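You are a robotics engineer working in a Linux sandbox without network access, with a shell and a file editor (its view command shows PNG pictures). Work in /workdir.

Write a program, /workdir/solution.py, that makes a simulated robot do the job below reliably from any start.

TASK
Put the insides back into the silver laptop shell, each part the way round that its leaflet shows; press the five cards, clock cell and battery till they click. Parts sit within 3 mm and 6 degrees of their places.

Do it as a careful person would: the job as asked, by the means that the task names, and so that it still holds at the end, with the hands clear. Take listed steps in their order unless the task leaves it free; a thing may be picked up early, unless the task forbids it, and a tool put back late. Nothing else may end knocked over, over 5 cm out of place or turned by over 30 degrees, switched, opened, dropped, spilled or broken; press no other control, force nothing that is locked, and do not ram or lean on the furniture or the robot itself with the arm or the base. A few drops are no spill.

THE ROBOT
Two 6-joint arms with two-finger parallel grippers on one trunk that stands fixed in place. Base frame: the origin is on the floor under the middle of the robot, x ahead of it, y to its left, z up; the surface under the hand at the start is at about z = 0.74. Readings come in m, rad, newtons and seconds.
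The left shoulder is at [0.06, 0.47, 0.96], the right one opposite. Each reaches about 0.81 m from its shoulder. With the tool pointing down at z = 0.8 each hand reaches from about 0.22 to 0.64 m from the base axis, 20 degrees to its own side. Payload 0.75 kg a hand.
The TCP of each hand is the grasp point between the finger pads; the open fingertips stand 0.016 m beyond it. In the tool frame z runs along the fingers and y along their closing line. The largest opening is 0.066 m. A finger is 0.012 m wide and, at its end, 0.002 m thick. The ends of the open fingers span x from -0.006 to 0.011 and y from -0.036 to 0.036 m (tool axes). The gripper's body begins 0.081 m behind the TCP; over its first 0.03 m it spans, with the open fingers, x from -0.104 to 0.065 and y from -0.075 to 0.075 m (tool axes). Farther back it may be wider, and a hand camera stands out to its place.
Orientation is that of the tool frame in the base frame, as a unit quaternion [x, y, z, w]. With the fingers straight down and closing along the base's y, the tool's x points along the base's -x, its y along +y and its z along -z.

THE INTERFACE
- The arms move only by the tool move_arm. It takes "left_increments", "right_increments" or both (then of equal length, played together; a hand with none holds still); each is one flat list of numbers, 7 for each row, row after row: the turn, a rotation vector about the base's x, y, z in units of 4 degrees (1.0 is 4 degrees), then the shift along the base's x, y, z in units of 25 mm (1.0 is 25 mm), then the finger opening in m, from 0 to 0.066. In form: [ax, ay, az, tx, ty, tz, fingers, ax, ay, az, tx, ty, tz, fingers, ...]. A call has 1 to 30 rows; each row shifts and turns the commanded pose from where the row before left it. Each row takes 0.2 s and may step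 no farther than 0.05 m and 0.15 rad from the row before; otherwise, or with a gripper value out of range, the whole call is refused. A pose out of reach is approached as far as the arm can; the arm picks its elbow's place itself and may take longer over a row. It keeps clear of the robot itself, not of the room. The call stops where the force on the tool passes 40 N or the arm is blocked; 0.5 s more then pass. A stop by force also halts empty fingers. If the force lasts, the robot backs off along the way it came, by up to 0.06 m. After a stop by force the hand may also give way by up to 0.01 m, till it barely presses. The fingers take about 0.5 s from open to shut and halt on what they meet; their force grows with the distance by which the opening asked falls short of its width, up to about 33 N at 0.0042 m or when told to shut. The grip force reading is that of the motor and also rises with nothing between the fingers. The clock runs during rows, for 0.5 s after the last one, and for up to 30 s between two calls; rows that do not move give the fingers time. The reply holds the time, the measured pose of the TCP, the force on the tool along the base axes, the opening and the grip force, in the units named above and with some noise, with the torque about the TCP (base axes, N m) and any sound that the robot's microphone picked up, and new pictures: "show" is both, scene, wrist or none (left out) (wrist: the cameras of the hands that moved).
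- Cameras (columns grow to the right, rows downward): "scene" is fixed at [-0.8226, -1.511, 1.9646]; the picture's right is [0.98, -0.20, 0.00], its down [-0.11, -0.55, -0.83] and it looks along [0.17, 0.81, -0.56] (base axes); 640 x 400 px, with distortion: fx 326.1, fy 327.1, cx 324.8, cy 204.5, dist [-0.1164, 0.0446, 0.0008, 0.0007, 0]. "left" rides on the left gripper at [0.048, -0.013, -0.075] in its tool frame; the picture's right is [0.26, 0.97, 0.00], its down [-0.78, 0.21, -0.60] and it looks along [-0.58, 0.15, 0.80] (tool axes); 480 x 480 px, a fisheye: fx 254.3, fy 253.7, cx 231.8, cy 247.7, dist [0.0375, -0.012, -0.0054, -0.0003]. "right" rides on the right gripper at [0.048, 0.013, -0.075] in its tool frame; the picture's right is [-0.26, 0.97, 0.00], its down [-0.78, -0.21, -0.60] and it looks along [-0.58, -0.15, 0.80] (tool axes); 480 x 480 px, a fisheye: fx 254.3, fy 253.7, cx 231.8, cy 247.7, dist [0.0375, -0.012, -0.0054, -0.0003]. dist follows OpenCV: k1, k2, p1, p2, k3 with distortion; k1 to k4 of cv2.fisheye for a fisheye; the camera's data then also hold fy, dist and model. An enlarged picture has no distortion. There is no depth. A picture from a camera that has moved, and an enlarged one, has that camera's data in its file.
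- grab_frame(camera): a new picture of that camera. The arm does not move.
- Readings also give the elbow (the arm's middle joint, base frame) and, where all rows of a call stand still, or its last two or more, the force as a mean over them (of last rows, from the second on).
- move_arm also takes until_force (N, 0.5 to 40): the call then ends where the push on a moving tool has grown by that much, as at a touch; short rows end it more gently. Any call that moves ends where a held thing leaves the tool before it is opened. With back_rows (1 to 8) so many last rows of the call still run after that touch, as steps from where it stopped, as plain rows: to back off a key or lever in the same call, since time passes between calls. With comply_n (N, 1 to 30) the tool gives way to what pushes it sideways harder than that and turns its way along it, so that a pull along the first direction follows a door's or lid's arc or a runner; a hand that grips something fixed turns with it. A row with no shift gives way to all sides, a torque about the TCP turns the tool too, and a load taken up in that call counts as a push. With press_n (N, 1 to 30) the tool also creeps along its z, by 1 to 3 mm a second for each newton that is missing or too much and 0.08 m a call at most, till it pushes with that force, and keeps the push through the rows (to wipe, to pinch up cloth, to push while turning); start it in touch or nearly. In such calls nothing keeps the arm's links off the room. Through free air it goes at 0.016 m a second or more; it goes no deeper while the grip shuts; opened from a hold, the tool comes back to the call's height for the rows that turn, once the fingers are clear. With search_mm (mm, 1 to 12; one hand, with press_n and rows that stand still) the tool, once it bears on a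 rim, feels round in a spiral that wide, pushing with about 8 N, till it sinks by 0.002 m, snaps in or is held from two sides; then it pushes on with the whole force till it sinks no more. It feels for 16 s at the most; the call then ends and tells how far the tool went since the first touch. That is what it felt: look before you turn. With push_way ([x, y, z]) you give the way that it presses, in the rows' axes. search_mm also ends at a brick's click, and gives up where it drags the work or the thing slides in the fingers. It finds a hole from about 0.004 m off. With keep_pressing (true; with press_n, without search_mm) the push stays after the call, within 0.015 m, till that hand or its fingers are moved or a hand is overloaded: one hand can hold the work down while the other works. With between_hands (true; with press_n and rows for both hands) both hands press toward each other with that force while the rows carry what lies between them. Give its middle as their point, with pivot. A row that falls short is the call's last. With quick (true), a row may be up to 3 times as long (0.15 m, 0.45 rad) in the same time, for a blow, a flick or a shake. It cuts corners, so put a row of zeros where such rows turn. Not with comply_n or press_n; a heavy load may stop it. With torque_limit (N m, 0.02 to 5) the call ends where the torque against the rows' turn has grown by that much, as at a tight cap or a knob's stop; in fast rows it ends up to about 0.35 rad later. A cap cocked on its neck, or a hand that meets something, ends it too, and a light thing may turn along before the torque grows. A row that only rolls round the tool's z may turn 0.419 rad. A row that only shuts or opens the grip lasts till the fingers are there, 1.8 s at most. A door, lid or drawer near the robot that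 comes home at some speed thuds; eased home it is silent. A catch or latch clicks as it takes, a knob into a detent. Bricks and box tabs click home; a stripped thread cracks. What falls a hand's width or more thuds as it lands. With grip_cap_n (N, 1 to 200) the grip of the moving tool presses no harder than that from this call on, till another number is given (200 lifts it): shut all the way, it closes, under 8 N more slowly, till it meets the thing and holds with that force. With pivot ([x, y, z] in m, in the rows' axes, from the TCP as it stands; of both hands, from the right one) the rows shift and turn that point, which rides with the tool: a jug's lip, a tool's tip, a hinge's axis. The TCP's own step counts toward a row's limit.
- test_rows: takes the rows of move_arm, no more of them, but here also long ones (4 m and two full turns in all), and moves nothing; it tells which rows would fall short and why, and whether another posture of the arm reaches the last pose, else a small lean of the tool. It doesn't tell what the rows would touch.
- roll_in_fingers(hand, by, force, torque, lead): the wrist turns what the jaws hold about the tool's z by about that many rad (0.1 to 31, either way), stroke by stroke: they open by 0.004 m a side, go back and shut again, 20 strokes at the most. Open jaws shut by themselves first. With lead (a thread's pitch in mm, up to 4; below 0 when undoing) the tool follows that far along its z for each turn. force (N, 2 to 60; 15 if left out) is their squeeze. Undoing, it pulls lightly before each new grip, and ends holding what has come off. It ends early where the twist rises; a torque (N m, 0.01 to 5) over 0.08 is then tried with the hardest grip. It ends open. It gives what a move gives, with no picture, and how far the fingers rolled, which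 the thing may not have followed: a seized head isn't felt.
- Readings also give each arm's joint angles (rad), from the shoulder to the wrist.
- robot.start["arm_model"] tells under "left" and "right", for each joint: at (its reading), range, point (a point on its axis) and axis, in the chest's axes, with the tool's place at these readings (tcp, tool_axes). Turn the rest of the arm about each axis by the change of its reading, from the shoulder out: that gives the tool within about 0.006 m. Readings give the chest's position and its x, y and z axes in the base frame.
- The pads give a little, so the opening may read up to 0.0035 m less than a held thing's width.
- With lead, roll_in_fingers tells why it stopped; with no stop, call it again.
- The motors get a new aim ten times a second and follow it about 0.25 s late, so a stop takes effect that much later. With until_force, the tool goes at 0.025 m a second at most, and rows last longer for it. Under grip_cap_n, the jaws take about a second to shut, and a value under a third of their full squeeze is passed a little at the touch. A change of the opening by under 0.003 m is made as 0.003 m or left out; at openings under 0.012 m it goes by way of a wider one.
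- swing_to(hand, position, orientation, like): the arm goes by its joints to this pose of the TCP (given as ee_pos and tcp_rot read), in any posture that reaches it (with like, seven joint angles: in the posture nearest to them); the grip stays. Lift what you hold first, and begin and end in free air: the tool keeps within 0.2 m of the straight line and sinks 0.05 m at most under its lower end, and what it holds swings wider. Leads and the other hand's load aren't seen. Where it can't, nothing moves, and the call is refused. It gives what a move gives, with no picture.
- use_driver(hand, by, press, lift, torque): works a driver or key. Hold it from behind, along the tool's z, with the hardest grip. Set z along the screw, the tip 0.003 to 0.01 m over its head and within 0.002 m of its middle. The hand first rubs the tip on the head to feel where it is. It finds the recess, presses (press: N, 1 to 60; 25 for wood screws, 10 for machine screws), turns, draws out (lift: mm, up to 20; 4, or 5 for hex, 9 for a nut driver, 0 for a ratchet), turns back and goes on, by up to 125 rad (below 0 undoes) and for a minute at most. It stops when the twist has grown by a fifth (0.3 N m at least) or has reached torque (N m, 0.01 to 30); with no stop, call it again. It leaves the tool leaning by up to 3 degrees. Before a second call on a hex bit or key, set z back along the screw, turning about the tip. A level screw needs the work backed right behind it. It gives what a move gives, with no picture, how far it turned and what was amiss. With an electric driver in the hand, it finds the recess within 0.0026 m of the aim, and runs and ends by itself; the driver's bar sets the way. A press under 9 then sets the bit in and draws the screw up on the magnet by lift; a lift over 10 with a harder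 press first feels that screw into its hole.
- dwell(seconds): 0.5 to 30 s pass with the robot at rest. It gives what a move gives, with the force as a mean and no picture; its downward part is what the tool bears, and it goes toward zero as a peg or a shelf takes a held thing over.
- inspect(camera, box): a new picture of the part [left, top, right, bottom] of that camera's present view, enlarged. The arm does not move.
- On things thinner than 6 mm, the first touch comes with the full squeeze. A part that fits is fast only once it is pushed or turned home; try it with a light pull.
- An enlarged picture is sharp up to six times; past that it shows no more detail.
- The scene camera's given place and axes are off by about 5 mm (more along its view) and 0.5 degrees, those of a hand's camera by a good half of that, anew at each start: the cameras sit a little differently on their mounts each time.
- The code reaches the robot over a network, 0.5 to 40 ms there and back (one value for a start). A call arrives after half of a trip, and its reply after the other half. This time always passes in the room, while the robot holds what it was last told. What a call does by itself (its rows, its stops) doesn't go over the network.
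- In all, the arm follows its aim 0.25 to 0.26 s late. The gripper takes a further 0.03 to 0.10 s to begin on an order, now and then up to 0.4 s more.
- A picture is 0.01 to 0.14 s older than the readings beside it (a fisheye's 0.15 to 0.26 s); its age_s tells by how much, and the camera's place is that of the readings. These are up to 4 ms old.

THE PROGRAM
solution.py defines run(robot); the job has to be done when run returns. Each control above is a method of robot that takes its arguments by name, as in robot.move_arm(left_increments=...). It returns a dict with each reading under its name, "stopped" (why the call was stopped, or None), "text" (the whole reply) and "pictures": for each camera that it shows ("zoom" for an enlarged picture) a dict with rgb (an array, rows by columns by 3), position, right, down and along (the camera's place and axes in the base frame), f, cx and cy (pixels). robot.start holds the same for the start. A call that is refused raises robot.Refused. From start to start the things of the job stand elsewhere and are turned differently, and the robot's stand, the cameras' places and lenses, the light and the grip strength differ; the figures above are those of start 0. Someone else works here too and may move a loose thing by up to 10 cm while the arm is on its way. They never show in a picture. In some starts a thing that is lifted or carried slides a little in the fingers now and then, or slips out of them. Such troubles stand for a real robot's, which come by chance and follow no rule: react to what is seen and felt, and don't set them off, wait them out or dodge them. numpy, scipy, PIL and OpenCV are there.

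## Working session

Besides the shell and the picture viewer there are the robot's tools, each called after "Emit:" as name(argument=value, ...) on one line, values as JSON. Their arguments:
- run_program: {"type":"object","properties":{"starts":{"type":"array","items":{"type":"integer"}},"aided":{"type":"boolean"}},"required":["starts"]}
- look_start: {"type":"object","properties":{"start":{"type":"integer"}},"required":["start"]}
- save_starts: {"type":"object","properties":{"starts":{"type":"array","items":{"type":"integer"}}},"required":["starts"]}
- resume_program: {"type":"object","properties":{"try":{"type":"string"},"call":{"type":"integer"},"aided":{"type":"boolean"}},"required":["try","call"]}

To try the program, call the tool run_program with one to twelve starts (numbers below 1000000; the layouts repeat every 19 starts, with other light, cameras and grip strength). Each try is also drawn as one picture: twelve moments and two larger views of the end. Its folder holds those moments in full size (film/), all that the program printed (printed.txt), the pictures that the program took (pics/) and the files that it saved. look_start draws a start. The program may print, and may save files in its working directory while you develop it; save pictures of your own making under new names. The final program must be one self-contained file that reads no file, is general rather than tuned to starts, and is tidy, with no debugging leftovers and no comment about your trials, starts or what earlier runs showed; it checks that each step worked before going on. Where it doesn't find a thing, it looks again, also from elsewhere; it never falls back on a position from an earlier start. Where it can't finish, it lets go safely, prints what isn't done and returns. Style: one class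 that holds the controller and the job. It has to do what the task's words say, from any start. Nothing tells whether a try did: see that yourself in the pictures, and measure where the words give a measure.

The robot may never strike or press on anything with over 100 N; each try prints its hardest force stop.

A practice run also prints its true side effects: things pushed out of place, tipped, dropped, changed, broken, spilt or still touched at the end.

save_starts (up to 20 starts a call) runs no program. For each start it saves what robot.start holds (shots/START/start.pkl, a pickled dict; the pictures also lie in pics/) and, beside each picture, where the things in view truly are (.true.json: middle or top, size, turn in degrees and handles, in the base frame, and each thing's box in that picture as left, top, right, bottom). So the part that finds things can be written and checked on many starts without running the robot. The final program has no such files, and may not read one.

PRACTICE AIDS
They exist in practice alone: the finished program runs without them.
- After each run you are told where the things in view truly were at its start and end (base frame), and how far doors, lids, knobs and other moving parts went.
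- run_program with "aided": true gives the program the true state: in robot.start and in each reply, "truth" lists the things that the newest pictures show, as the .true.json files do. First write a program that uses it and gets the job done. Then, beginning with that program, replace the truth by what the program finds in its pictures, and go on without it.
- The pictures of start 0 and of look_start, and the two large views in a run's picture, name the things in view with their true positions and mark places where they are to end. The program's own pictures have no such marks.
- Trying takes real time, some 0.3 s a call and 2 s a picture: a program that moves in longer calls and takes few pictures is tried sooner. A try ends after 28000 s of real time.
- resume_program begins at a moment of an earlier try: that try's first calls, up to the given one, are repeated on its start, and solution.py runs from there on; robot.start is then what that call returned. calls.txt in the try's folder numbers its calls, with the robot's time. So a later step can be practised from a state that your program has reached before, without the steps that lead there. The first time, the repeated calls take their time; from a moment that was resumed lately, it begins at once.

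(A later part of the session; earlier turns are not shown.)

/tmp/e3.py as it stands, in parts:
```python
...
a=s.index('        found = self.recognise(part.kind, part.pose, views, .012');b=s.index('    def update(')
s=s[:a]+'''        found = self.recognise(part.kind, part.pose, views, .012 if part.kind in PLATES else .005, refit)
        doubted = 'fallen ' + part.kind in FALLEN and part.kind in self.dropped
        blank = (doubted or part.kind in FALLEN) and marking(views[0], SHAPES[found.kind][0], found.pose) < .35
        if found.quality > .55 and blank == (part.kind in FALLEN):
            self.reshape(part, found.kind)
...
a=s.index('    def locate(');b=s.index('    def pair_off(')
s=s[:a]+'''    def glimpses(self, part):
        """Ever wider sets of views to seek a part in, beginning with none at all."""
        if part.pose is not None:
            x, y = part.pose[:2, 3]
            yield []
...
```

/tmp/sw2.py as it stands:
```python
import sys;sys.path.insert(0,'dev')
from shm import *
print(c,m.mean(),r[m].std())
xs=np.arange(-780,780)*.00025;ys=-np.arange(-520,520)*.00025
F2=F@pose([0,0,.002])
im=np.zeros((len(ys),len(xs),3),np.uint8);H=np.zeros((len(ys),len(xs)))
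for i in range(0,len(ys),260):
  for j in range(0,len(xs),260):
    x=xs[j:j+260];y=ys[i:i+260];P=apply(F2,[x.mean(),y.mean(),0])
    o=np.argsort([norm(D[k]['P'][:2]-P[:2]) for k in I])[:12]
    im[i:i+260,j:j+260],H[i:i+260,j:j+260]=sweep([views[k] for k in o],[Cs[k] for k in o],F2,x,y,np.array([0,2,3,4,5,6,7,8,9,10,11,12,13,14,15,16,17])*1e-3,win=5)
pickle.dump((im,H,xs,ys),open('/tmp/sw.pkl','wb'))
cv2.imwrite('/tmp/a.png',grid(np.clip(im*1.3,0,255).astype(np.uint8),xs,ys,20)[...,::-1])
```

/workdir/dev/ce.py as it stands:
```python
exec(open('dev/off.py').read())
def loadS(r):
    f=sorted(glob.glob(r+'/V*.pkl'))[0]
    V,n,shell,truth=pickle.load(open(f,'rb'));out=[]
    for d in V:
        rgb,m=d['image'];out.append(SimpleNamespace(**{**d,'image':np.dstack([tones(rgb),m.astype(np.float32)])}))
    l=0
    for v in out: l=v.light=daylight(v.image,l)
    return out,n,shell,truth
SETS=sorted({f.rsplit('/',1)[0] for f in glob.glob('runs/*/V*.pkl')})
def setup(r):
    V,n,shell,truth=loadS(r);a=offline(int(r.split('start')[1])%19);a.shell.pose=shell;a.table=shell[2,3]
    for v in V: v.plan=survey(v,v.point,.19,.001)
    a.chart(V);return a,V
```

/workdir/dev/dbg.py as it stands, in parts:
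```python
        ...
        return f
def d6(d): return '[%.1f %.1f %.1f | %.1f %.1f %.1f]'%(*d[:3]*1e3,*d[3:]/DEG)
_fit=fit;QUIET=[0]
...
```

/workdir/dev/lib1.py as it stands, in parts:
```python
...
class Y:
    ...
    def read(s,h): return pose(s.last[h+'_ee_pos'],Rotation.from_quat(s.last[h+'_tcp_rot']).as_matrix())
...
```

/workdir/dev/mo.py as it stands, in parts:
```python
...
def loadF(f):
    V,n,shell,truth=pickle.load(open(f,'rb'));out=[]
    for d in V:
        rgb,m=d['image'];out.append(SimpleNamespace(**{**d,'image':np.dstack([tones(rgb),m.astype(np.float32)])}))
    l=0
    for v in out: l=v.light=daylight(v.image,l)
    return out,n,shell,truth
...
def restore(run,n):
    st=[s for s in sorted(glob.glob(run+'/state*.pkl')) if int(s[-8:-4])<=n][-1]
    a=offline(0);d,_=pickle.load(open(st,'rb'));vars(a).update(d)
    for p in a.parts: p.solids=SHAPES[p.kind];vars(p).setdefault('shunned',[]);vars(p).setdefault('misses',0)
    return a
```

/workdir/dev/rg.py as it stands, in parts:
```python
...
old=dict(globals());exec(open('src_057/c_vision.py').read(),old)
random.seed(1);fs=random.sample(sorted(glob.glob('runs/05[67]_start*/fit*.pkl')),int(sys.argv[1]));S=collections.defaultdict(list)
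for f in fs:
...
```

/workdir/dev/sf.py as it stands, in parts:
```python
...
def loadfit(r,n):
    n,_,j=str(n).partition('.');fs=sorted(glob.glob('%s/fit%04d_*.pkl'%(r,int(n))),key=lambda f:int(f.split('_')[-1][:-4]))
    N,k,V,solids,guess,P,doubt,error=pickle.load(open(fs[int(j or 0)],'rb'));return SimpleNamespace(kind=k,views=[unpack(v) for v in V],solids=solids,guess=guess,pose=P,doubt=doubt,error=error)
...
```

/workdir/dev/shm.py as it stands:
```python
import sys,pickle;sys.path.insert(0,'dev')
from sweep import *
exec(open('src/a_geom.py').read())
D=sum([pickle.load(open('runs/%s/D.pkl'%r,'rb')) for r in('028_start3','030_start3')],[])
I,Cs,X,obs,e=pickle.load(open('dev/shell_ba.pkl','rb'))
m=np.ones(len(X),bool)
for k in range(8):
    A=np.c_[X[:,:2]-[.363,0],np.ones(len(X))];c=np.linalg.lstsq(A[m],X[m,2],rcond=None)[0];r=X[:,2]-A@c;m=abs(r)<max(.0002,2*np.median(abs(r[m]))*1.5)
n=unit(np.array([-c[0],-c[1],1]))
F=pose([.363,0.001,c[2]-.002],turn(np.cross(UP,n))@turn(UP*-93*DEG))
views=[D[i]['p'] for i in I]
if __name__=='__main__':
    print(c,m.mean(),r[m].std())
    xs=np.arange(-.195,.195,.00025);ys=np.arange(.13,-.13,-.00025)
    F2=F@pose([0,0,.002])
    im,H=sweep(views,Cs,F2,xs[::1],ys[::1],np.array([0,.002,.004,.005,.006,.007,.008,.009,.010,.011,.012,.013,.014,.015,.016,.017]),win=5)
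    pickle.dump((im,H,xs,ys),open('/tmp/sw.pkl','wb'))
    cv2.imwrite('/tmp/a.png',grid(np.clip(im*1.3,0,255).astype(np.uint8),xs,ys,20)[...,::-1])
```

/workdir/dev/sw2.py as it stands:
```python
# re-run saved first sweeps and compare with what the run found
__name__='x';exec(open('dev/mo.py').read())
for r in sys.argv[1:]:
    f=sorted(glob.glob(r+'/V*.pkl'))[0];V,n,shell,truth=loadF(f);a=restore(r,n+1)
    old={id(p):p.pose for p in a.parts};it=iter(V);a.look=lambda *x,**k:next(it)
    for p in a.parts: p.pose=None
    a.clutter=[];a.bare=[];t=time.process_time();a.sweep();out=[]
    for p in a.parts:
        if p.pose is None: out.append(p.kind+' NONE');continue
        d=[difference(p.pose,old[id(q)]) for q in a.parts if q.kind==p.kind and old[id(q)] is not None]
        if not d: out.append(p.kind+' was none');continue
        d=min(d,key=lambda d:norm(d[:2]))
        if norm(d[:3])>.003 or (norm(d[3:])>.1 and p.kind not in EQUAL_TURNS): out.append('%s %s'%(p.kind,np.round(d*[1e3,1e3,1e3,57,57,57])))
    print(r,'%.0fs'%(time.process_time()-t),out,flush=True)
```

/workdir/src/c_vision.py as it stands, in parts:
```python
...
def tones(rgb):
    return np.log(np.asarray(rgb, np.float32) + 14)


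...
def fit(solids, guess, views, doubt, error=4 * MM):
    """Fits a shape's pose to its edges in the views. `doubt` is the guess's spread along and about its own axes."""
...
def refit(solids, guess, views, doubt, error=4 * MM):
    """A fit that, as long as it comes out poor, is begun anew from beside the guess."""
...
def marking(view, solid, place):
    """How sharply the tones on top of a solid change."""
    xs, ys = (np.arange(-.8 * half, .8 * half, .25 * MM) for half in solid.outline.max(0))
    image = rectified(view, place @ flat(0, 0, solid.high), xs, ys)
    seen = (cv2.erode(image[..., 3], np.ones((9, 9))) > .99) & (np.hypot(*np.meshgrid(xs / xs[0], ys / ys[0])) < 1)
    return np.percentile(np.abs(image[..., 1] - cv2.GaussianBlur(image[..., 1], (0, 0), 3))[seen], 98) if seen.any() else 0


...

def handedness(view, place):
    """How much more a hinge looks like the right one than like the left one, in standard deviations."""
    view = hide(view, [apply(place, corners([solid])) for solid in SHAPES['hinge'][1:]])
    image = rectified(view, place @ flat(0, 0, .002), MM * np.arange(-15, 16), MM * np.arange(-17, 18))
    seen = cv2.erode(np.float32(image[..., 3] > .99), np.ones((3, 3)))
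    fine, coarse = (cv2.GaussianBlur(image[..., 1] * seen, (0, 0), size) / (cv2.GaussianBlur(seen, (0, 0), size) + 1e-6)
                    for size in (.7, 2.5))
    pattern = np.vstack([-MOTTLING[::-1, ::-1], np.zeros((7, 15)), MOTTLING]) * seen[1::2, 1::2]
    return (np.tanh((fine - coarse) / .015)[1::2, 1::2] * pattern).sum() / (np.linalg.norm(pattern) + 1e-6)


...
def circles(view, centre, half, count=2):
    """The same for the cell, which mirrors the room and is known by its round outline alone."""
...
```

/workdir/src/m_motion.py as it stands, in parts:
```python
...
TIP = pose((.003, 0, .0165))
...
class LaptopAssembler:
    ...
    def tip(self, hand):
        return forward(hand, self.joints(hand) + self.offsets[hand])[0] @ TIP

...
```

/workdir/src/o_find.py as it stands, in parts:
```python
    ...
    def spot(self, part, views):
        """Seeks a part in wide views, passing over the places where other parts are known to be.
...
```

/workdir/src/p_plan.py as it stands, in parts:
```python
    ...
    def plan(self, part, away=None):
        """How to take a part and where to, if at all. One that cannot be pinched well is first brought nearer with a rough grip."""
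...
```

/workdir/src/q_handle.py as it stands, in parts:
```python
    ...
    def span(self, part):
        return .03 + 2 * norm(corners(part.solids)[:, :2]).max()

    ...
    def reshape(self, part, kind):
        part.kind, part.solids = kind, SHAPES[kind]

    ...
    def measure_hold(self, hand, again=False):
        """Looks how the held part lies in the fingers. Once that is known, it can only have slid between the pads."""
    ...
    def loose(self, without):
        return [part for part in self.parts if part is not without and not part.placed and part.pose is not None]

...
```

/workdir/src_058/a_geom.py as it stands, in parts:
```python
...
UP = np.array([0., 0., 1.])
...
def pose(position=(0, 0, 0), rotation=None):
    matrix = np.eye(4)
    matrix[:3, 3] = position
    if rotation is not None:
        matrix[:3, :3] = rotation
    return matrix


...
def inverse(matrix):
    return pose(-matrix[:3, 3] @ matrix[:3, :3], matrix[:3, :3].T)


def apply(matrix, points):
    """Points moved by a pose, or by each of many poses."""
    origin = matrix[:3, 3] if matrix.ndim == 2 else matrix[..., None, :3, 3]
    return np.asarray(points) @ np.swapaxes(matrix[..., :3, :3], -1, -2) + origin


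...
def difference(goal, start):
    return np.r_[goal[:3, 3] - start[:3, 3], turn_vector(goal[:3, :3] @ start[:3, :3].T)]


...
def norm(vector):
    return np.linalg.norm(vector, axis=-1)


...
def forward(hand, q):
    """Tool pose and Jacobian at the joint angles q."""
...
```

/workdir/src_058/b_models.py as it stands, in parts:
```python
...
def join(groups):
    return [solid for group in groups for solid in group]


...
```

```bash
cd /workdir; python3 -m cProfile -o /tmp/p.out dev/sw2.py runs/058_start23 2>&1 | tail -1; python3 -c "
import pstats;pstats.Stats('/tmp/p.out').sort_stats('tottime').print_stats(12)" | tail -18
```

```text
runs/058_start23 32s []
   Ordered by: internal time
   List reduced from 2697 to 12 due to restriction <12>

   ncalls  tottime  percall  cumtime  percall filename:lineno(function)
    71568   16.795    0.000   16.795    0.000 {matchTemplate}
2202/1518    2.532    0.001    2.741    0.002 <string>:243(likeness)
    87912    2.247    0.000   19.043    0.000 <string>:303(<genexpr>)
    21205    0.542    0.000    0.542    0.000 {method 'reduce' of 'numpy.ufunc' objects}
    16362    0.460    0.000   19.851    0.001 {built-in method builtins.sum}
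      446    0.441    0.001    0.441    0.001 {GaussianBlur}
      408    0.335    0.001    2.177    0.005 <string>:80(match_edges)
       36    0.329    0.009    0.329    0.009 {filter2D}
        1    0.308    0.308    0.653    0.653 <string>:442(chart)
     6994    0.304    0.000    0.315    0.000 <string>:43(apply)
      342    0.237    0.001   23.042    0.067 <string>:294(search)
```

```bash
cd /workdir; cat > dev/ck.py <<'EOF'
__name__='x';exec(open('dev/mo.py').read())
# cell in late sweeps of 058_start31
for n in (525,579):
    r='runs/058_start31';V,_,shell,truth=loadF(r+'/V%04d.pkl'%n);a=restore(r,n);p=[p for p in a.parts if p.kind.endswith('cell')][0]
    for k in ('cell','fallen cell'):
        a.reshape(p,k);p.pose=None
        print(n,k,a.spot(p,V),None if p.pose is None else p.pose[:3,3]*1e3)
# circle check on close views
def unp(d):
    rgb,m=d['image'];return SimpleNamespace(**{**d,'image':np.dstack([tones(rgb),m.astype(np.float32)])})
for f in sorted(glob.glob('runs/05*/mark*.pkl')):
    n,k,V,solids,guess,place,_,_=pickle.load(open(f,'rb'))
    if solids[0].colour!='metal': continue
    v=unp(V[0]);(s,x,y,_),=circles(v,apply(place,UP*.0032),.03,1)
    print(f,'%.2f'%s,np.round((np.array([x,y])-place[:2,3])*1e3,1),'mark %.3f'%marking(v,solids[0],place))
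EOF
python3 dev/ck.py
```

```text
525 cell True [299.55  15.28 744.05]
525 fallen cell True [299.55  15.28 744.05]
579 cell True [299.55  15.29 744.05]
579 fallen cell True [299.55  15.29 744.05]
runs/057_start1/mark0579.pkl 0.90 [-10.4 -16. ] mark 0.024
runs/057_start1/mark0581.pkl 0.95 [-14.6 -12.5] mark 0.025
runs/057_start1/mark0585.pkl 1.05 [0.1 0.2] mark 0.019
runs/057_start1/mark0587.pkl 1.04 [0.1 0.1] mark 0.018
runs/057_start1/mark0603.pkl 0.86 [-11.1 -16. ] mark 0.026
runs/057_start1/mark0605.pkl 0.79 [-10.4 -16.7] mark 0.026
runs/057_start1/mark0609.pkl 1.03 [0.1 0.1] mark 0.295
runs/057_start13/mark0540.pkl 0.89 [0.1 0. ] mark 0.337
runs/058_start29/mark0418.pkl 0.98 [0.1 0.1] mark 0.165
runs/058_start31/mark0443.pkl 0.94 [ 0.1 -0.6] mark 0.013
runs/058_start31/mark0459.pkl 0.20 [-9.7 15.5] mark 0.067
runs/058_start31/mark0527.pkl 0.37 [-30.    7.1] mark 0.260
runs/058_start31/mark0536.pkl 0.30 [2.9 2.2] mark 0.061
```

```bash
cd /workdir; cat > dev/ck2.py <<'EOF'
__name__='x';exec(open('dev/mo.py').read())
old={};exec(''.join(open(f).read() for f in sorted(glob.glob('src_058/[a-c]_*.py'))),old)
def unp(d):
    rgb,m=d['image'];return SimpleNamespace(**{**d,'image':np.dstack([tones(rgb),m.astype(np.float32)])})
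import re
for r in ('runs/058_start23','runs/058_start28'):
  c=0
  for f in sorted(glob.glob(r+'/fit*.pkl')):
    n,k,V,solids,guess,place,_,_=pickle.load(open(f,'rb'))
    if k!='hinge' or c>5: continue
    c+=1;v=unp(V[0]);print(f,'%.1f %.1f'%(handedness(v,place),old['handedness'](v,place)))
# tilt search
for r,n0 in (('runs/058_start29',180),('runs/058_start40',1320),('runs/058_start28',939)):
    fs=sorted(glob.glob(r+'/fit%04d_*.pkl'%n0),key=lambda f:int(f.split('_')[-1][:-4]))
    n,k,V,solids,guess,place,doubt,error=pickle.load(open(fs[0],'rb'));v=unp(V[0])
    a=restore(r,n0);hand=v.hand;tip=forward(hand,v.joints+a.offsets[hand])[0]@TIP
    part=[p for p in a.parts if p.kind==k][0]
    a.tip=lambda h:tip;a.snapshot=lambda *x:v;a.held[hand]=SimpleNamespace(part=part,place=inverse(tip)@guess,seen=False)
    f0=refit(solids,guess,[v],doubt,error)
    try: a.measure_hold(hand,again=min(doubt)<.001)
    except RuntimeError as e: print(e)
    f1=fit(solids,tip@a.held[hand].place,[v],doubt,error)
    print(r,k,'q %.2f -> %.2f'%(f0.quality,f1.quality),np.round(difference(inverse(tip)@f1.pose,inverse(tip)@guess)*[1e3,1e3,1e3,57,57,57],1))
a=restore('runs/058_start37',899);p=[p for p in a.parts if p.kind=='battery'][0];t=time.time();leg=a.plan(p);print(leg and (leg.cost,leg.towed,leg.rough),time.time()-t)
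print([(o.kind,round(norm(o.pose[:3,3]-p.pose[:3,3]),3)) for o in a.loose(p)],.21+a.span(p)/2)
for o in a.loose(p):
    leg=a.plan(o,p.pose[:3,3]);print(o.kind,leg and (leg.cost,leg.relay[:3,3]))
    if leg: 
        keep=o.pose;o.pose=leg.relay;l2=a.plan(p);print(' then',l2 and (l2.cost,l2.towed,l2.rough));o.pose=keep
EOF
python3 dev/ck2.py
```

```text
runs/058_start23/fit1036_238.pkl 3.1 3.1
runs/058_start23/fit1036_239.pkl -0.6 -0.7
runs/058_start23/fit1036_240.pkl 1.1 1.0
runs/058_start23/fit1036_241.pkl 0.4 0.4
runs/058_start23/fit1036_242.pkl -0.6 -0.6
runs/058_start23/fit1036_243.pkl 0.6 0.3
runs/058_start28/fit1262_311.pkl 1.6 1.5
runs/058_start28/fit1262_312.pkl -0.3 -0.1
runs/058_start28/fit1262_313.pkl -0.4 -0.3
runs/058_start28/fit1262_314.pkl -0.5 -0.4
runs/058_start28/fit1262_315.pkl -0.4 -0.2
runs/058_start28/fit1262_316.pkl -0.1 -0.1
runs/058_start29 board q 0.32 -> 0.72 [ 3.   0.3 -0.4 -0.1 14.7  0.1]
runs/058_start40 hinge q 0.40 -> 0.47 [ 1.  -0.   2.4 -0.3 -4.7  0.1]
runs/058_start28 speaker q 0.77 -> 0.86 [-3.6 -0.1  2.3  0.5 -9.1 -0.2]
None 2.9315345287323
[('hinge', np.float64(0.298)), ('hinge', np.float64(0.433))] 0.3286652518607389
hinge (np.float64(4.3079903293076836), array([0.43, 0.35, 0.74]))
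 then (np.float64(24.63619851223193), True, np.True_)
hinge (np.float64(6.800043024918663), array([0.28, 0.05, 0.74]))
 then None
```

Emit:
run_program(starts=[38,26,27,30,32,40,31], aided=true)

```text
start 38: the program ran to its end; ended at 3305 s after 1686 calls; force stops 1, the hardest at 40 N; side effects: none; picture: runs/059_start38/film.png
truly, at the start (base frame, m): silver laptop shell middle [0.413, 0.029, 0.749], turned 96.0 degrees; blue main board middle [0.376, 0.353, 0.748], turned -89.0 degrees; black blower middle [0.321, 0.521, 0.745], turned -95.0 degrees; disk caddy middle [0.444, 0.5, 0.745], turned -87.0 degrees; slim disc drive middle [0.39, -0.257, 0.747], turned -90.0 degrees; card reader middle [0.283, -0.407, 0.744], turned 92.0 degrees; small port board middle [0.433, -0.375, 0.744], turned -38.0 degrees; yellow charging jack middle [0.287, -0.315, 0.747], turned -154.0 degrees; small speaker middle [0.588, 0.287, 0.746], turned -88.0 degrees; left lid hinge middle [0.673, 0.413, 0.766], turned -49.0 degrees; small speaker middle [0.616, -0.101, 0.746], turned -66.0 degrees; right lid hinge middle [0.666, 0.35, 0.766], turned 83.0 degrees; copper heat pipe middle [0.56, 0.419, 0.753], turned -86.0 degrees; dual core chip middle [0.657, -0.416, 0.755], turned 5.0 degrees; long battery block middle [0.629, 0.092, 0.749], turned -76.0 degrees; memory card middle [0.639, -0.221, 0.754], turned -85.0 degrees
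truly, at the end (base frame, m): silver laptop shell middle [0.412, 0.022, 0.749], turned 96.0 degrees; blue main board middle [0.44, 0.003, 0.756], turned 96.0 degrees; black blower middle [0.393, -0.108, 0.749], turned 96.0 degrees; disk caddy middle [0.492, -0.113, 0.749], turned 96.0 degrees; slim disc drive middle [0.39, -0.257, 0.747], turned -90.0 degrees; card reader middle [0.495, 0.123, 0.748], turned 96.0 degrees; small port board middle [0.488, 0.194, 0.748], turned 96.0 degrees; yellow charging jack middle [0.506, 0.169, 0.751], turned 96.0 degrees; small speaker middle [0.588, 0.287, 0.746], turned -88.0 degrees; left lid hinge middle [0.673, 0.413, 0.766], turned -49.0 degrees; small speaker middle [0.639, -0.135, 0.746], turned -54.0 degrees; right lid hinge middle [0.666, 0.35, 0.766], turned 83.0 degrees; copper heat pipe middle [0.392, -0.091, 0.752], turned 96.0 degrees; long battery block middle [0.629, 0.092, 0.749], turned -76.0 degrees; memory card middle [0.388, 0.047, 0.754], turned 96.0 degrees; radio card middle [0.461, -0.037, 0.754], turned 95.0 degrees
WATCHDOG
t=3305 NOT DONE: [('memory', 'it was not found'), ('drive', 'it would not go into its place'), ('speaker', 'its turn did not come'), ('speaker', 'its turn did not come'), ('battery', 'its turn did not come'), ('hinge', 'its turn did not come'), ('hinge', 'its turn did not come')]

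start 26: the program ran to its end; ended at 3185 s after 1524 calls; force stops 0; side effects: none; picture: runs/059_start26/film.png
truly, at the start (base frame, m): silver laptop shell middle [0.392, 0.04, 0.749], turned -90.0 degrees; blue main board middle [0.297, 0.33, 0.748], turned -96.0 degrees; black blower middle [0.275, 0.501, 0.745], turned 60.0 degrees; disk caddy middle [0.383, 0.509, 0.745], turned 6.0 degrees; slim disc drive middle [0.275, -0.223, 0.747], turned 1.0 degrees; card reader middle [0.348, -0.382, 0.744], turned -30.0 degrees; small port board middle [0.332, -0.456, 0.744], turned -95.0 degrees; yellow charging jack middle [0.268, -0.429, 0.747], turned 93.0 degrees; small speaker middle [0.708, 0.312, 0.746], turned 66.0 degrees; small speaker middle [0.625, -0.225, 0.746], turned -72.0 degrees; right lid hinge middle [0.626, 0.322, 0.766], turned 2.0 degrees; copper heat pipe middle [0.516, 0.317, 0.746], turned -72.0 degrees; dual core chip middle [0.531, -0.408, 0.755], turned 0.0 degrees; long battery block middle [0.592, -0.043, 0.749], turned 109.0 degrees; memory card middle [0.531, -0.212, 0.754], turned -90.0 degrees; memory card middle [0.531, -0.277, 0.754], turned 90.0 degrees
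truly, at the end (base frame, m): silver laptop shell middle [0.393, 0.034, 0.749], turned -89.0 degrees; blue main board middle [0.367, 0.057, 0.756], turned -90.0 degrees; black blower middle [0.423, 0.163, 0.749], turned -89.0 degrees; disk caddy middle [0.325, 0.176, 0.749], turned -89.0 degrees; slim disc drive middle [0.222, -0.314, 0.747], turned -72.0 degrees; card reader middle [0.302, -0.059, 0.748], turned -89.0 degrees; small port board middle [0.302, -0.131, 0.748], turned -89.0 degrees; yellow charging jack middle [0.286, -0.103, 0.751], turned -89.0 degrees; small speaker middle [0.488, 0.157, 0.75], turned 90.0 degrees; left lid hinge middle [0.487, 0.196, 0.776], turned -89.0 degrees; small speaker middle [0.491, -0.087, 0.75], turned -89.0 degrees; right lid hinge middle [0.491, -0.125, 0.776], turned -89.0 degrees; copper heat pipe middle [0.424, 0.147, 0.752], turned -90.0 degrees; long battery block middle [0.488, 0.035, 0.753], turned -89.0 degrees; memory card middle [0.327, 0.007, 0.754], turned -90.0 degrees; memory card middle [0.415, 0.008, 0.754], turned -90.0 degrees
Not done: the drive (there is no way to bring it to its place).
t=3185 NOT DONE: [('drive', 'there is no way to bring it to its place')]

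start 27: the program ran to its end; ended at 2403 s after 1297 calls; force stops 0; side effects: none; picture: runs/059_start27/film.png
truly, at the start (base frame, m): silver laptop shell middle [0.347, -0.016, 0.749], turned -88.0 degrees; blue main board middle [0.325, 0.313, 0.748], turned -114.0 degrees; black blower middle [0.259, 0.497, 0.745], turned -73.0 degrees; disk caddy middle [0.563, 0.51, 0.745], turned -76.0 degrees; slim disc drive middle [0.289, -0.315, 0.747], turned -93.0 degrees; card reader middle [0.221, -0.48, 0.744], turned -26.0 degrees; small port board middle [0.297, -0.494, 0.744], turned -173.0 degrees; yellow charging jack middle [0.311, -0.412, 0.747], turned 51.0 degrees; small speaker middle [0.57, -0.186, 0.746], turned -22.0 degrees; small speaker middle [0.692, -0.396, 0.746], turned -83.0 degrees; right lid hinge middle [0.716, 0.351, 0.766], turned 36.0 degrees; copper heat pipe middle [0.571, 0.258, 0.745], turned -164.0 degrees; dual core chip middle [0.528, -0.47, 0.755], turned 3.0 degrees; long battery block middle [0.585, 0.025, 0.749], turned -75.0 degrees; memory card middle [0.517, -0.275, 0.754], turned -87.0 degrees; memory card middle [0.52, -0.339, 0.754], turned 93.0 degrees
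truly, at the end (base frame, m): silver laptop shell middle [0.348, -0.013, 0.749], turned -88.0 degrees; blue main board middle [0.322, 0.008, 0.756], turned -88.0 degrees; black blower middle [0.375, 0.116, 0.749], turned -88.0 degrees; disk caddy middle [0.277, 0.127, 0.749], turned -88.0 degrees; slim disc drive middle [0.354, -0.134, 0.751], turned -88.0 degrees; card reader middle [0.259, -0.108, 0.748], turned -88.0 degrees; small port board middle [0.262, -0.18, 0.748], turned -88.0 degrees; yellow charging jack middle [0.245, -0.153, 0.751], turned -88.0 degrees; left lid hinge middle [0.439, 0.151, 0.776], turned -88.0 degrees; small speaker middle [0.448, -0.132, 0.75], turned -88.0 degrees; right lid hinge middle [0.448, -0.171, 0.776], turned -90.0 degrees; copper heat pipe middle [0.377, 0.101, 0.756], turned -89.0 degrees; long battery block middle [0.443, -0.01, 0.753], turned -88.0 degrees; memory card middle [0.371, -0.04, 0.754], turned -88.0 degrees; memory card middle [0.283, -0.043, 0.754], turned -88.0 degrees; storage card middle [0.379, 0.004, 0.754], turned -89.0 degrees
t=2403 NOT DONE: []

start 30: the program ran to its end; ended at 3192 s after 1801 calls; force stops 0; side effects: none; picture: runs/059_start30/film.png
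truly, at the start (base frame, m): silver laptop shell middle [0.391, 0.138, 0.749], turned -87.0 degrees; blue main board middle [0.328, 0.422, 0.748], turned -89.0 degrees; black blower middle [0.241, 0.663, 0.745], turned -10.0 degrees; disk caddy middle [0.4, 0.599, 0.745], turned -116.0 degrees; slim disc drive middle [0.295, -0.172, 0.747], turned -94.0 degrees; card reader middle [0.238, -0.305, 0.744], turned -136.0 degrees; small port board middle [0.718, -0.253, 0.744], turned 114.0 degrees; yellow charging jack middle [0.313, -0.294, 0.747], turned -86.0 degrees; small speaker middle [0.564, 0.3, 0.746], turned -161.0 degrees; left lid hinge middle [0.67, 0.336, 0.766], turned 143.0 degrees; small speaker middle [0.607, -0.025, 0.746], turned -139.0 degrees; right lid hinge middle [0.661, 0.447, 0.766], turned -6.0 degrees; copper heat pipe middle [0.532, 0.53, 0.753], turned -89.0 degrees; dual core chip middle [0.533, -0.335, 0.755], turned 2.0 degrees; long battery block middle [0.572, 0.129, 0.749], turned -91.0 degrees; memory card middle [0.525, -0.139, 0.754], turned -88.0 degrees
truly, at the end (base frame, m): silver laptop shell middle [0.392, 0.14, 0.749], turned -87.0 degrees; blue main board middle [0.365, 0.161, 0.756], turned -88.0 degrees; black blower middle [0.417, 0.269, 0.749], turned -87.0 degrees; disk caddy middle [0.319, 0.28, 0.749], turned -87.0 degrees; slim disc drive middle [0.399, 0.019, 0.751], turned -87.0 degrees; card reader middle [0.304, 0.044, 0.748], turned -87.0 degrees; small port board middle [0.307, -0.028, 0.748], turned -87.0 degrees; yellow charging jack middle [0.29, -0.001, 0.751], turned -87.0 degrees; small speaker middle [0.482, 0.266, 0.75], turned -87.0 degrees; left lid hinge middle [0.481, 0.334, 0.774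], turned -88.0 degrees; small speaker middle [0.493, 0.023, 0.75], turned -87.0 degrees; right lid hinge middle [0.495, -0.017, 0.776], turned -88.0 degrees; copper heat pipe middle [0.419, 0.253, 0.752], turned -88.0 degrees; dual core chip middle [0.421, 0.199, 0.753], turned -88.0 degrees; long battery block middle [0.487, 0.144, 0.753], turned -87.0 degrees; memory card middle [0.327, 0.11, 0.754], turned -88.0 degrees
WATCHDOG
t=3192 NOT DONE: [('hinge', 'it would not go into its place')]

start 32: the program ran to its end; ended at 2573 s after 1431 calls; force stops 0; side effects: none; picture: runs/059_start32/film.png
truly, at the start (base frame, m): silver laptop shell middle [0.365, 0.094, 0.749], turned -93.0 degrees; blue main board middle [0.365, 0.398, 0.748], turned -88.0 degrees; black blower middle [0.231, 0.606, 0.745], turned -101.0 degrees; disk caddy middle [0.369, 0.551, 0.745], turned -86.0 degrees; slim disc drive middle [0.289, -0.22, 0.747], turned -109.0 degrees; card reader middle [0.255, -0.388, 0.744], turned -39.0 degrees; small port board middle [0.342, -0.373, 0.744], turned -101.0 degrees; yellow charging jack middle [0.622, -0.404, 0.747], turned 106.0 degrees; small speaker middle [0.539, 0.168, 0.746], turned 3.0 degrees; left lid hinge middle [0.724, 0.393, 0.766], turned -167.0 degrees; small speaker middle [0.539, -0.073, 0.746], turned -25.0 degrees; right lid hinge middle [0.576, 0.264, 0.766], turned 90.0 degrees; copper heat pipe middle [0.524, 0.461, 0.753], turned -87.0 degrees; dual core chip middle [0.525, -0.386, 0.755], turned -3.0 degrees; long battery block middle [0.614, 0.081, 0.749], turned -95.0 degrees; memory card middle [0.534, -0.19, 0.754], turned -93.0 degrees
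truly, at the end (base frame, m): silver laptop shell middle [0.366, 0.096, 0.749], turned -94.0 degrees; blue main board middle [0.342, 0.119, 0.756], turned -94.0 degrees; black blower middle [0.406, 0.221, 0.749], turned -93.0 degrees; disk caddy middle [0.309, 0.242, 0.749], turned -94.0 degrees; slim disc drive middle [0.36, -0.025, 0.751], turned -94.0 degrees; card reader middle [0.268, 0.01, 0.748], turned -94.0 degrees; small port board middle [0.264, -0.062, 0.748], turned -94.0 degrees; small speaker middle [0.47, 0.211, 0.75], turned 86.0 degrees; left lid hinge middle [0.473, 0.25, 0.776], turned -94.0 degrees; small speaker middle [0.453, -0.033, 0.75], turned -94.0 degrees; right lid hinge middle [0.451, -0.071, 0.776], turned -94.0 degrees; copper heat pipe middle [0.405, 0.204, 0.752], turned -94.0 degrees; dual core chip middle [0.402, 0.15, 0.753], turned -94.0 degrees; long battery block middle [0.461, 0.089, 0.753], turned -94.0 degrees; memory card middle [0.299, 0.072, 0.754], turned -94.0 degrees; memory card middle [0.386, 0.067, 0.754], turned -94.0 degrees
t=2573 NOT DONE: []

start 40: the program ran to its end; ended at 3119 s after 1801 calls; force stops 0; side effects: none; picture: runs/059_start40/film.png
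truly, at the start (base frame, m): silver laptop shell middle [0.376, -0.015, 0.749], turned 88.0 degrees; blue main board middle [0.374, 0.28, 0.748], turned -85.0 degrees; black blower middle [0.281, 0.459, 0.745], turned 2.0 degrees; disk caddy middle [0.378, 0.445, 0.745], turned 168.0 degrees; slim disc drive middle [0.313, -0.322, 0.747], turned 19.0 degrees; card reader middle [0.355, -0.456, 0.744], turned 45.0 degrees; small port board middle [0.713, -0.354, 0.744], turned 32.0 degrees; yellow charging jack middle [0.421, -0.291, 0.747], turned 164.0 degrees; small speaker middle [0.716, 0.337, 0.746], turned -43.0 degrees; left lid hinge middle [0.568, 0.166, 0.766], turned 79.0 degrees; small speaker middle [0.728, -0.267, 0.746], turned 179.0 degrees; right lid hinge middle [0.631, 0.091, 0.766], turned 82.0 degrees; copper heat pipe middle [0.55, 0.312, 0.753], turned -95.0 degrees; dual core chip middle [0.585, -0.461, 0.755], turned 1.0 degrees; long battery block middle [0.613, -0.072, 0.749], turned 119.0 degrees; memory card middle [0.583, -0.265, 0.754], turned -89.0 degrees
truly, at the end (base frame, m): silver laptop shell middle [0.377, -0.012, 0.749], turned 88.0 degrees; blue main board middle [0.402, -0.035, 0.756], turned 88.0 degrees; black blower middle [0.34, -0.139, 0.749], turned 88.0 degrees; disk caddy middle [0.437, -0.158, 0.749], turned 88.0 degrees; slim disc drive middle [0.34, 0.008, 0.767], turned -3.0 degrees; card reader middle [0.473, 0.076, 0.748], turned 88.0 degrees; yellow charging jack middle [0.49, 0.12, 0.751], turned 88.0 degrees; small speaker middle [0.286, 0.113, 0.75], turned -93.0 degrees; left lid hinge middle [0.568, 0.166, 0.766], turned 79.0 degrees; small speaker middle [0.276, -0.13, 0.75], turned -92.0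 degrees; right lid hinge middle [0.631, 0.091, 0.766], turned 82.0 degrees; copper heat pipe middle [0.341, -0.122, 0.752], turned 88.0 degrees; dual core chip middle [0.343, -0.068, 0.753], turned 88.0 degrees; long battery block middle [0.613, -0.072, 0.749], turned 119.0 degrees; memory card middle [0.444, 0.012, 0.754], turned 87.0 degrees; radio card middle [0.417, -0.078, 0.754], turned 88.0 degrees
WATCHDOG
t=3119 NOT DONE: [('upright drive', 'the fingers missed it'), ('battery', 'it would not go into its place'), ('hinge', 'its turn did not come'), ('hinge', 'its turn did not come')]

start 31: the program ran to its end; ended at 2544 s after 1383 calls; force stops 0; side effects: none; picture: runs/059_start31/film.png
truly, at the start (base frame, m): silver laptop shell middle [0.365, 0.135, 0.749], turned -92.0 degrees; blue main board middle [0.318, 0.458, 0.748], turned -88.0 degrees; black blower middle [0.26, 0.629, 0.745], turned 154.0 degrees; disk caddy middle [0.387, 0.587, 0.745], turned -87.0 degrees; slim disc drive middle [0.308, -0.149, 0.747], turned -88.0 degrees; card reader middle [0.279, -0.319, 0.744], turned -26.0 degrees; small port board middle [0.355, -0.264, 0.744], turned -4.0 degrees; yellow charging jack middle [0.287, -0.258, 0.747], turned -112.0 degrees; small speaker middle [0.653, 0.409, 0.746], turned 156.0 degrees; left lid hinge middle [0.592, 0.369, 0.766], turned 158.0 degrees; small speaker middle [0.548, -0.061, 0.746], turned -109.0 degrees; right lid hinge middle [0.66, 0.518, 0.766], turned 15.0 degrees; copper heat pipe middle [0.503, 0.52, 0.753], turned -88.0 degrees; dual core chip middle [0.54, -0.337, 0.755], turned 2.0 degrees; long battery block middle [0.603, 0.161, 0.749], turned -96.0 degrees; memory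 card middle [0.533, -0.141, 0.754], turned -88.0 degrees
truly, at the end (base frame, m): silver laptop shell middle [0.364, 0.138, 0.749], turned -91.0 degrees; blue main board middle [0.339, 0.16, 0.756], turned -92.0 degrees; black blower middle [0.399, 0.264, 0.749], turned -91.0 degrees; disk caddy middle [0.302, 0.282, 0.749], turned -92.0 degrees; slim disc drive middle [0.363, 0.016, 0.751], turned -91.0 degrees; card reader middle [0.27, 0.048, 0.748], turned -91.0 degrees; small port board middle [0.268, -0.024, 0.748], turned -91.0 degrees; small speaker middle [0.463, 0.257, 0.75], turned 89.0 degrees; left lid hinge middle [0.465, 0.297, 0.776], turned -92.0 degrees; small speaker middle [0.457, 0.013, 0.75], turned -91.0 degrees; right lid hinge middle [0.456, -0.055, 0.774], turned -92.0 degrees; copper heat pipe middle [0.4, 0.248, 0.752], turned -92.0 degrees; dual core chip middle [0.397, 0.194, 0.753], turned -92.0 degrees; long battery block middle [0.459, 0.135, 0.753], turned -91.0 degrees; memory card middle [0.297, 0.112, 0.754], turned -91.0 degrees; memory card middle [0.385, 0.109, 0.754], turned -92.0 degrees
Not done: the hinge (it was not found).
t=2544 NOT DONE: [('hinge', 'it was not found')]
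```

```bash
cd /workdir; for s in 38 26 27 30 32 40 31; do echo "=== $s"; grep -n -e SETBACK -e STOPPED -e 'inspect.*False' -e 'press.*False' runs/059_start$s/log.txt | cut -c1-170 | head -60; done
```

```text
=== 38
227:374    STOPPED stopped in row 12 (right hand): the held thing left the tool; the commanded pose is now the measured one
228:374   SETBACK in put_down it slipped out of the fingers
256:422   SETBACK in locate it was not found
273:450    STOPPED stopped in row 3 (right hand): the held thing left the tool; the commanded pose is now the measured one
358:619    STOPPED stopped in row 4 (right hand): the held thing left the tool; the commanded pose is now the measured one
367:630    STOPPED stopped in row 3 (left hand): the force on the tool passed its limit at 40 N (the readings are from after the stop); the commanded pose is now the meas
439:774    STOPPED stopped in row 4 (left hand): the held thing left the tool; the commanded pose is now the measured one
528:907    inspect caddy False [-3.0 0.1 3.8 | -0.6 6.3 -1.2][-3.0 0.1 3.8 | -0.6 6.3 -1.2]
=== 26
263:515    STOPPED stopped in row 4 (right hand): the held thing left the tool; the commanded pose is now the measured one
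302:588    STOPPED stopped in row 4 (right hand): the held thing left the tool; the commanded pose is now the measured one
366:702   SETBACK in shove the fingers met something beside it
397:749   SETBACK in make_room there is no way to bring it to its place
404:753   SETBACK in make_room there is no way to bring it to its place
411:757   SETBACK in make_room there is no way to bring it to its place
418:761   SETBACK in make_room there is no way to bring it to its place
425:765   SETBACK in make_room there is no way to bring it to its place
432:769   SETBACK in make_room there is no way to bring it to its place
439:773   SETBACK in make_room there is no way to bring it to its place
569:976   SETBACK in make_room there is no way to bring it to its place
576:982   SETBACK in make_room there is no way to bring it to its place
583:986   SETBACK in make_room there is no way to bring it to its place
590:990   SETBACK in make_room there is no way to bring it to its place
597:994   SETBACK in make_room there is no way to bring it to its place
604:998   SETBACK in make_room there is no way to bring it to its place
611:1002   SETBACK in make_room there is no way to bring it to its place
618:1006   SETBACK in make_room there is no way to bring it to its place
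680:1081   SETBACK in make_room there is no way to bring it to its place
687:1087   SETBACK in make_room there is no way to bring it to its place
694:1091   SETBACK in make_room there is no way to bring it to its place
701:1095   SETBACK in make_room there is no way to bring it to its place
708:1099   SETBACK in make_room there is no way to bring it to its place
715:1103   SETBACK in make_room there is no way to bring it to its place
722:1107   SETBACK in make_room there is no way to bring it to its place
729:1111   SETBACK in make_room there is no way to bring it to its place
791:1186   SETBACK in make_room there is no way to bring it to its place
798:1192   SETBACK in make_room there is no way to bring it to its place
805:1196   SETBACK in make_room there is no way to bring it to its place
812:1200   SETBACK in make_room there is no way to bring it to its place
819:1204   SETBACK in make_room there is no way to bring it to its place
826:1208   SETBACK in make_room there is no way to bring it to its place
833:1212   SETBACK in make_room there is no way to bring it to its place
840:1216   SETBACK in make_room there is no way to bring it to its place
1159:1443   SETBACK in make_room there is no way to bring it to its place
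1166:1449   SETBACK in make_room there is no way to bring it to its place
1173:1453   SETBACK in make_room there is no way to bring it to its place
1180:1457   SETBACK in make_room there is no way to bring it to its place
1187:1461   SETBACK in make_room there is no way to bring it to its place
1194:1465   SETBACK in make_room there is no way to bring it to its place
1201:1469   SETBACK in make_room there is no way to bring it to its place
1208:1473   SETBACK in make_room there is no way to bring it to its place
=== 27
30:91    STOPPED stopped in row 5 (left hand): the held thing left the tool; the commanded pose is now the measured one
150:292    STOPPED stopped in row 5 (left hand): the held thing left the tool; the commanded pose is now the measured one
224:410    STOPPED stopped in row 13 (right hand): the held thing left the tool; the commanded pose is now the measured one
225:410   SETBACK in insert it slipped out of the fingers
535:881    inspect drive False [-21.4 0.0 -1.1 | 0.0 0.3 -0.5][-21.4 0.0 -1.1 | 0.0 0.3 -0.5]
=== 30
107:234    STOPPED stopped in row 4 (left hand): the held thing left the tool; the commanded pose is now the measured one
261:509   SETBACK in locate it was not found
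586:1041    inspect drive False [-18.5 1.4 3.9 | 3.6 0.1 1.9][-18.5 1.4 3.9 | 3.6 0.1 1.9]
602:1055    inspect drive False [-17.0 -0.1 0.2 | -0.3 0.3 0.2][-17.0 -0.1 0.2 | -0.3 0.3 0.2]
762:1336   SETBACK in locate it was not found
844:1461   SETBACK in locate it was not found
904:1529   SETBACK in examine no place to look from
905:1529   SETBACK in locate no place to look from
910:1531   SETBACK in examine no place to look from
911:1531   SETBACK in locate no place to look from
916:1533   SETBACK in examine no place to look from
917:1533   SETBACK in locate no place to look from
922:1535   SETBACK in examine no place to look from
923:1535   SETBACK in locate no place to look from
928:1537   SETBACK in examine no place to look from
929:1537   SETBACK in locate no place to look from
934:1539   SETBACK in examine no place to look from
935:1539   SETBACK in locate no place to look from
1040:1594    inspect hinge False [-2.0 -1.7 0.3 | 0.5 -1.4 0.3][0.4 -0.6 1.9 | -0.2 0.3 -0.3]
1090:1636   SETBACK in locate it was not found
=== 32
103:222    STOPPED stopped in row 1 (left hand): the held thing left the tool; the commanded pose is now the measured one
104:222   SETBACK in insert it slipped out of the fingers
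198:344    STOPPED stopped in row 7 (left hand): the held thing left the tool; the commanded pose is now the measured one
199:344   SETBACK in insert it slipped out of the fingers
257:437    STOPPED stopped in row 17 (right hand): the held thing left the tool; the commanded pose is now the measured one
258:437   SETBACK in insert it slipped out of the fingers
533:928    inspect drive False [-22.6 1.5 3.5 | 3.6 -0.0 1.4][-22.6 1.5 3.5 | 3.6 -0.0 1.4]
542:937    inspect drive False [-22.1 -0.4 -0.4 | 0.1 0.2 0.1][-22.1 -0.4 -0.4 | 0.1 0.2 0.1]
769:1206   SETBACK in register the shell is not where it was
770:1206   SETBACK in insert the shell is not where it was
860:1251   SETBACK in insert it is not in the fingers as it should be
=== 40
163:283    STOPPED stopped in row 5 (left hand): the held thing left the tool; the commanded pose is now the measured one
164:283   SETBACK in insert it slipped out of the fingers
293:483    STOPPED stopped in row 8 (right hand): the held thing left the tool; the commanded pose is now the measured one
294:483   SETBACK in insert it slipped out of the fingers
433:743    STOPPED stopped in row 4 (left hand): the held thing left the tool; the commanded pose is now the measured one
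631:1004   SETBACK in pick the fingers missed it
665:1011   SETBACK in pick it has moved
701:1028   SETBACK in pick the fingers missed it
737:1048   SETBACK in pick the fingers missed it
773:1067   SETBACK in pick the fingers missed it
811:1097   SETBACK in pick the fingers missed it
847:1122   SETBACK in pick the fingers missed it
883:1143   SETBACK in pick the fingers missed it
1027:1378   SETBACK in pick the fingers missed it
1065:1405   SETBACK in pick the fingers missed it
1101:1430   SETBACK in pick the fingers missed it
1139:1455   SETBACK in pick the fingers missed it
1175:1479   SETBACK in pick the fingers missed it
1211:1502   SETBACK in pick the fingers missed it
1304:1581   SETBACK in pick it has moved
1338:1588   SETBACK in pick it has moved
1376:1613   SETBACK in pick the fingers missed it
1412:1638   SETBACK in pick the fingers missed it
1452:1656   SETBACK in pick the fingers missed it
1488:1679   SETBACK in pick the fingers missed it
1526:1706   SETBACK in pick the fingers missed it
1566:1728   SETBACK in pick the fingers missed it
1606:1746   SETBACK in pick the fingers missed it
1642:1769   SETBACK in pick the fingers missed it
1678:1786   SETBACK in pick the fingers missed it
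=== 31
323:573    STOPPED stopped in row 15 (right hand): the held thing left the tool; the commanded pose is now the measured one
324:573   SETBACK in put_down it slipped out of the fingers
520:858    inspect drive False [-20.7 -0.1 -1.0 | 0.2 0.0 -0.5][-20.7 -0.1 -1.0 | 0.2 0.0 -0.5]
823:1196    inspect hinge False [-1.5 -4.7 4.3 | -0.4 1.3 1.0][0.3 0.7 4.3 | 0.5 0.0 -0.3]
850:1236   SETBACK in locate it was not found
922:1346   SETBACK in locate it was not found
```

```bash
cd /workdir; cat dev/lg.sh dev/s.sh dev/sf.py dev/sp.py
```

```text
# condensed log
grep -v -e '  fit ' -e '   lower' -e '   hop' -e ' > pick' -e ' > insert' -e '> spot' -e pinch -e STATE -e follow_shell -e 'put_down' -e 'heard: snap' -e 'SETBACK' "/workdir/runs/$1/log.txt" | grep -v -P 'route \S+ c[0-4]\.\d .*lean\S+ $' | awk '{k=$0; sub(/^[0-9]+/,"",k); gsub(/[0-9]/,"",k); if(k!=l || $0!~/TEXT/) print; l=k}' | cut -c1-${2:-130}
# detail of a stretch of a log: s.sh RUN FROM TO [width]
awk -v a=$2 -v b=$3 '$1>=a && $1<=b' /workdir/runs/$1/log.txt | grep -v -e 'fit .* q0\.[0-3]' | awk '{k=$0; sub(/\[.*/,"",k); sub(/q[0-9.]+ n[0-9]+/,"",k); if(k!=l) print; l=k}' | cut -c1-${4:-130}
exec(open('dev/sw.py').read())
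def unpack(d): rgb,m=d['image'];return SimpleNamespace(**{**d,'image':np.dstack([tones(rgb),m.astype(np.float32)])})
def loadfit(r,n):
    n,_,j=str(n).partition('.');fs=sorted(glob.glob('%s/fit%04d_*.pkl'%(r,int(n))),key=lambda f:int(f.split('_')[-1][:-4]))
    N,k,V,solids,guess,P,doubt,error=pickle.load(open(fs[int(j or 0)],'rb'));return SimpleNamespace(kind=k,views=[unpack(v) for v in V],solids=solids,guess=guess,pose=P,doubt=doubt,error=error)
def lastrun(s=None): return sorted(glob.glob('runs/*_start%s'%(s or '*')))[-1]
if __name__=='__main__':
    r=sys.argv[1] if '/' in sys.argv[1] else lastrun(sys.argv[1].strip('-'));ims=[];lb=[]
    for n in sys.argv[2:]:
        f=loadfit(r,n.strip('cr'))
        for v in f.views: ims.append(overlay(v,[(f.solids,f.pose)],crop='c' in n,raw='r' in n));lb.append(n+f.kind)
    sheet(ims,cols=min(4,len(ims)),size=400 if len(ims)>3 else 480,labels=lb)
# raw pictures of inspect calls: sp.py RUN FROM TO | RUN n,n,n
import sys,glob,cv2,numpy as np
r='runs/'+sys.argv[1];calls=[int(l.split()[0]) for l in open(r+'/calls.txt') if l.strip().endswith('inspect')]
fs=sorted(glob.glob(r+'/pics/*zoom.png'),key=lambda f:int(f.split('/')[-1].split('_')[0]))
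want=[int(x) for x in sys.argv[2].split(',')] if len(sys.argv)==3 else range(int(sys.argv[2]),int(sys.argv[3])+1)
ims=[]
for c,f in zip(calls,fs):
    if c in want:
        ims.append((c,cv2.imread(f)))
n=len(ims);S=480 if n<4 else 400 if n<9 else 320;cols=min(n,1600//S);o=np.zeros((-(-n//cols)*S,cols*S,3),np.uint8)
for i,(c,im) in enumerate(ims):
    im=cv2.resize(im,(S,S),interpolation=cv2.INTER_AREA);cv2.putText(im,str(c),(3,18),0,.6,(255,0,255),2);o[i//cols*S:i//cols*S+S,i%cols*S:i%cols*S+S]=im
cv2.imwrite('/tmp/a.png',o)
```

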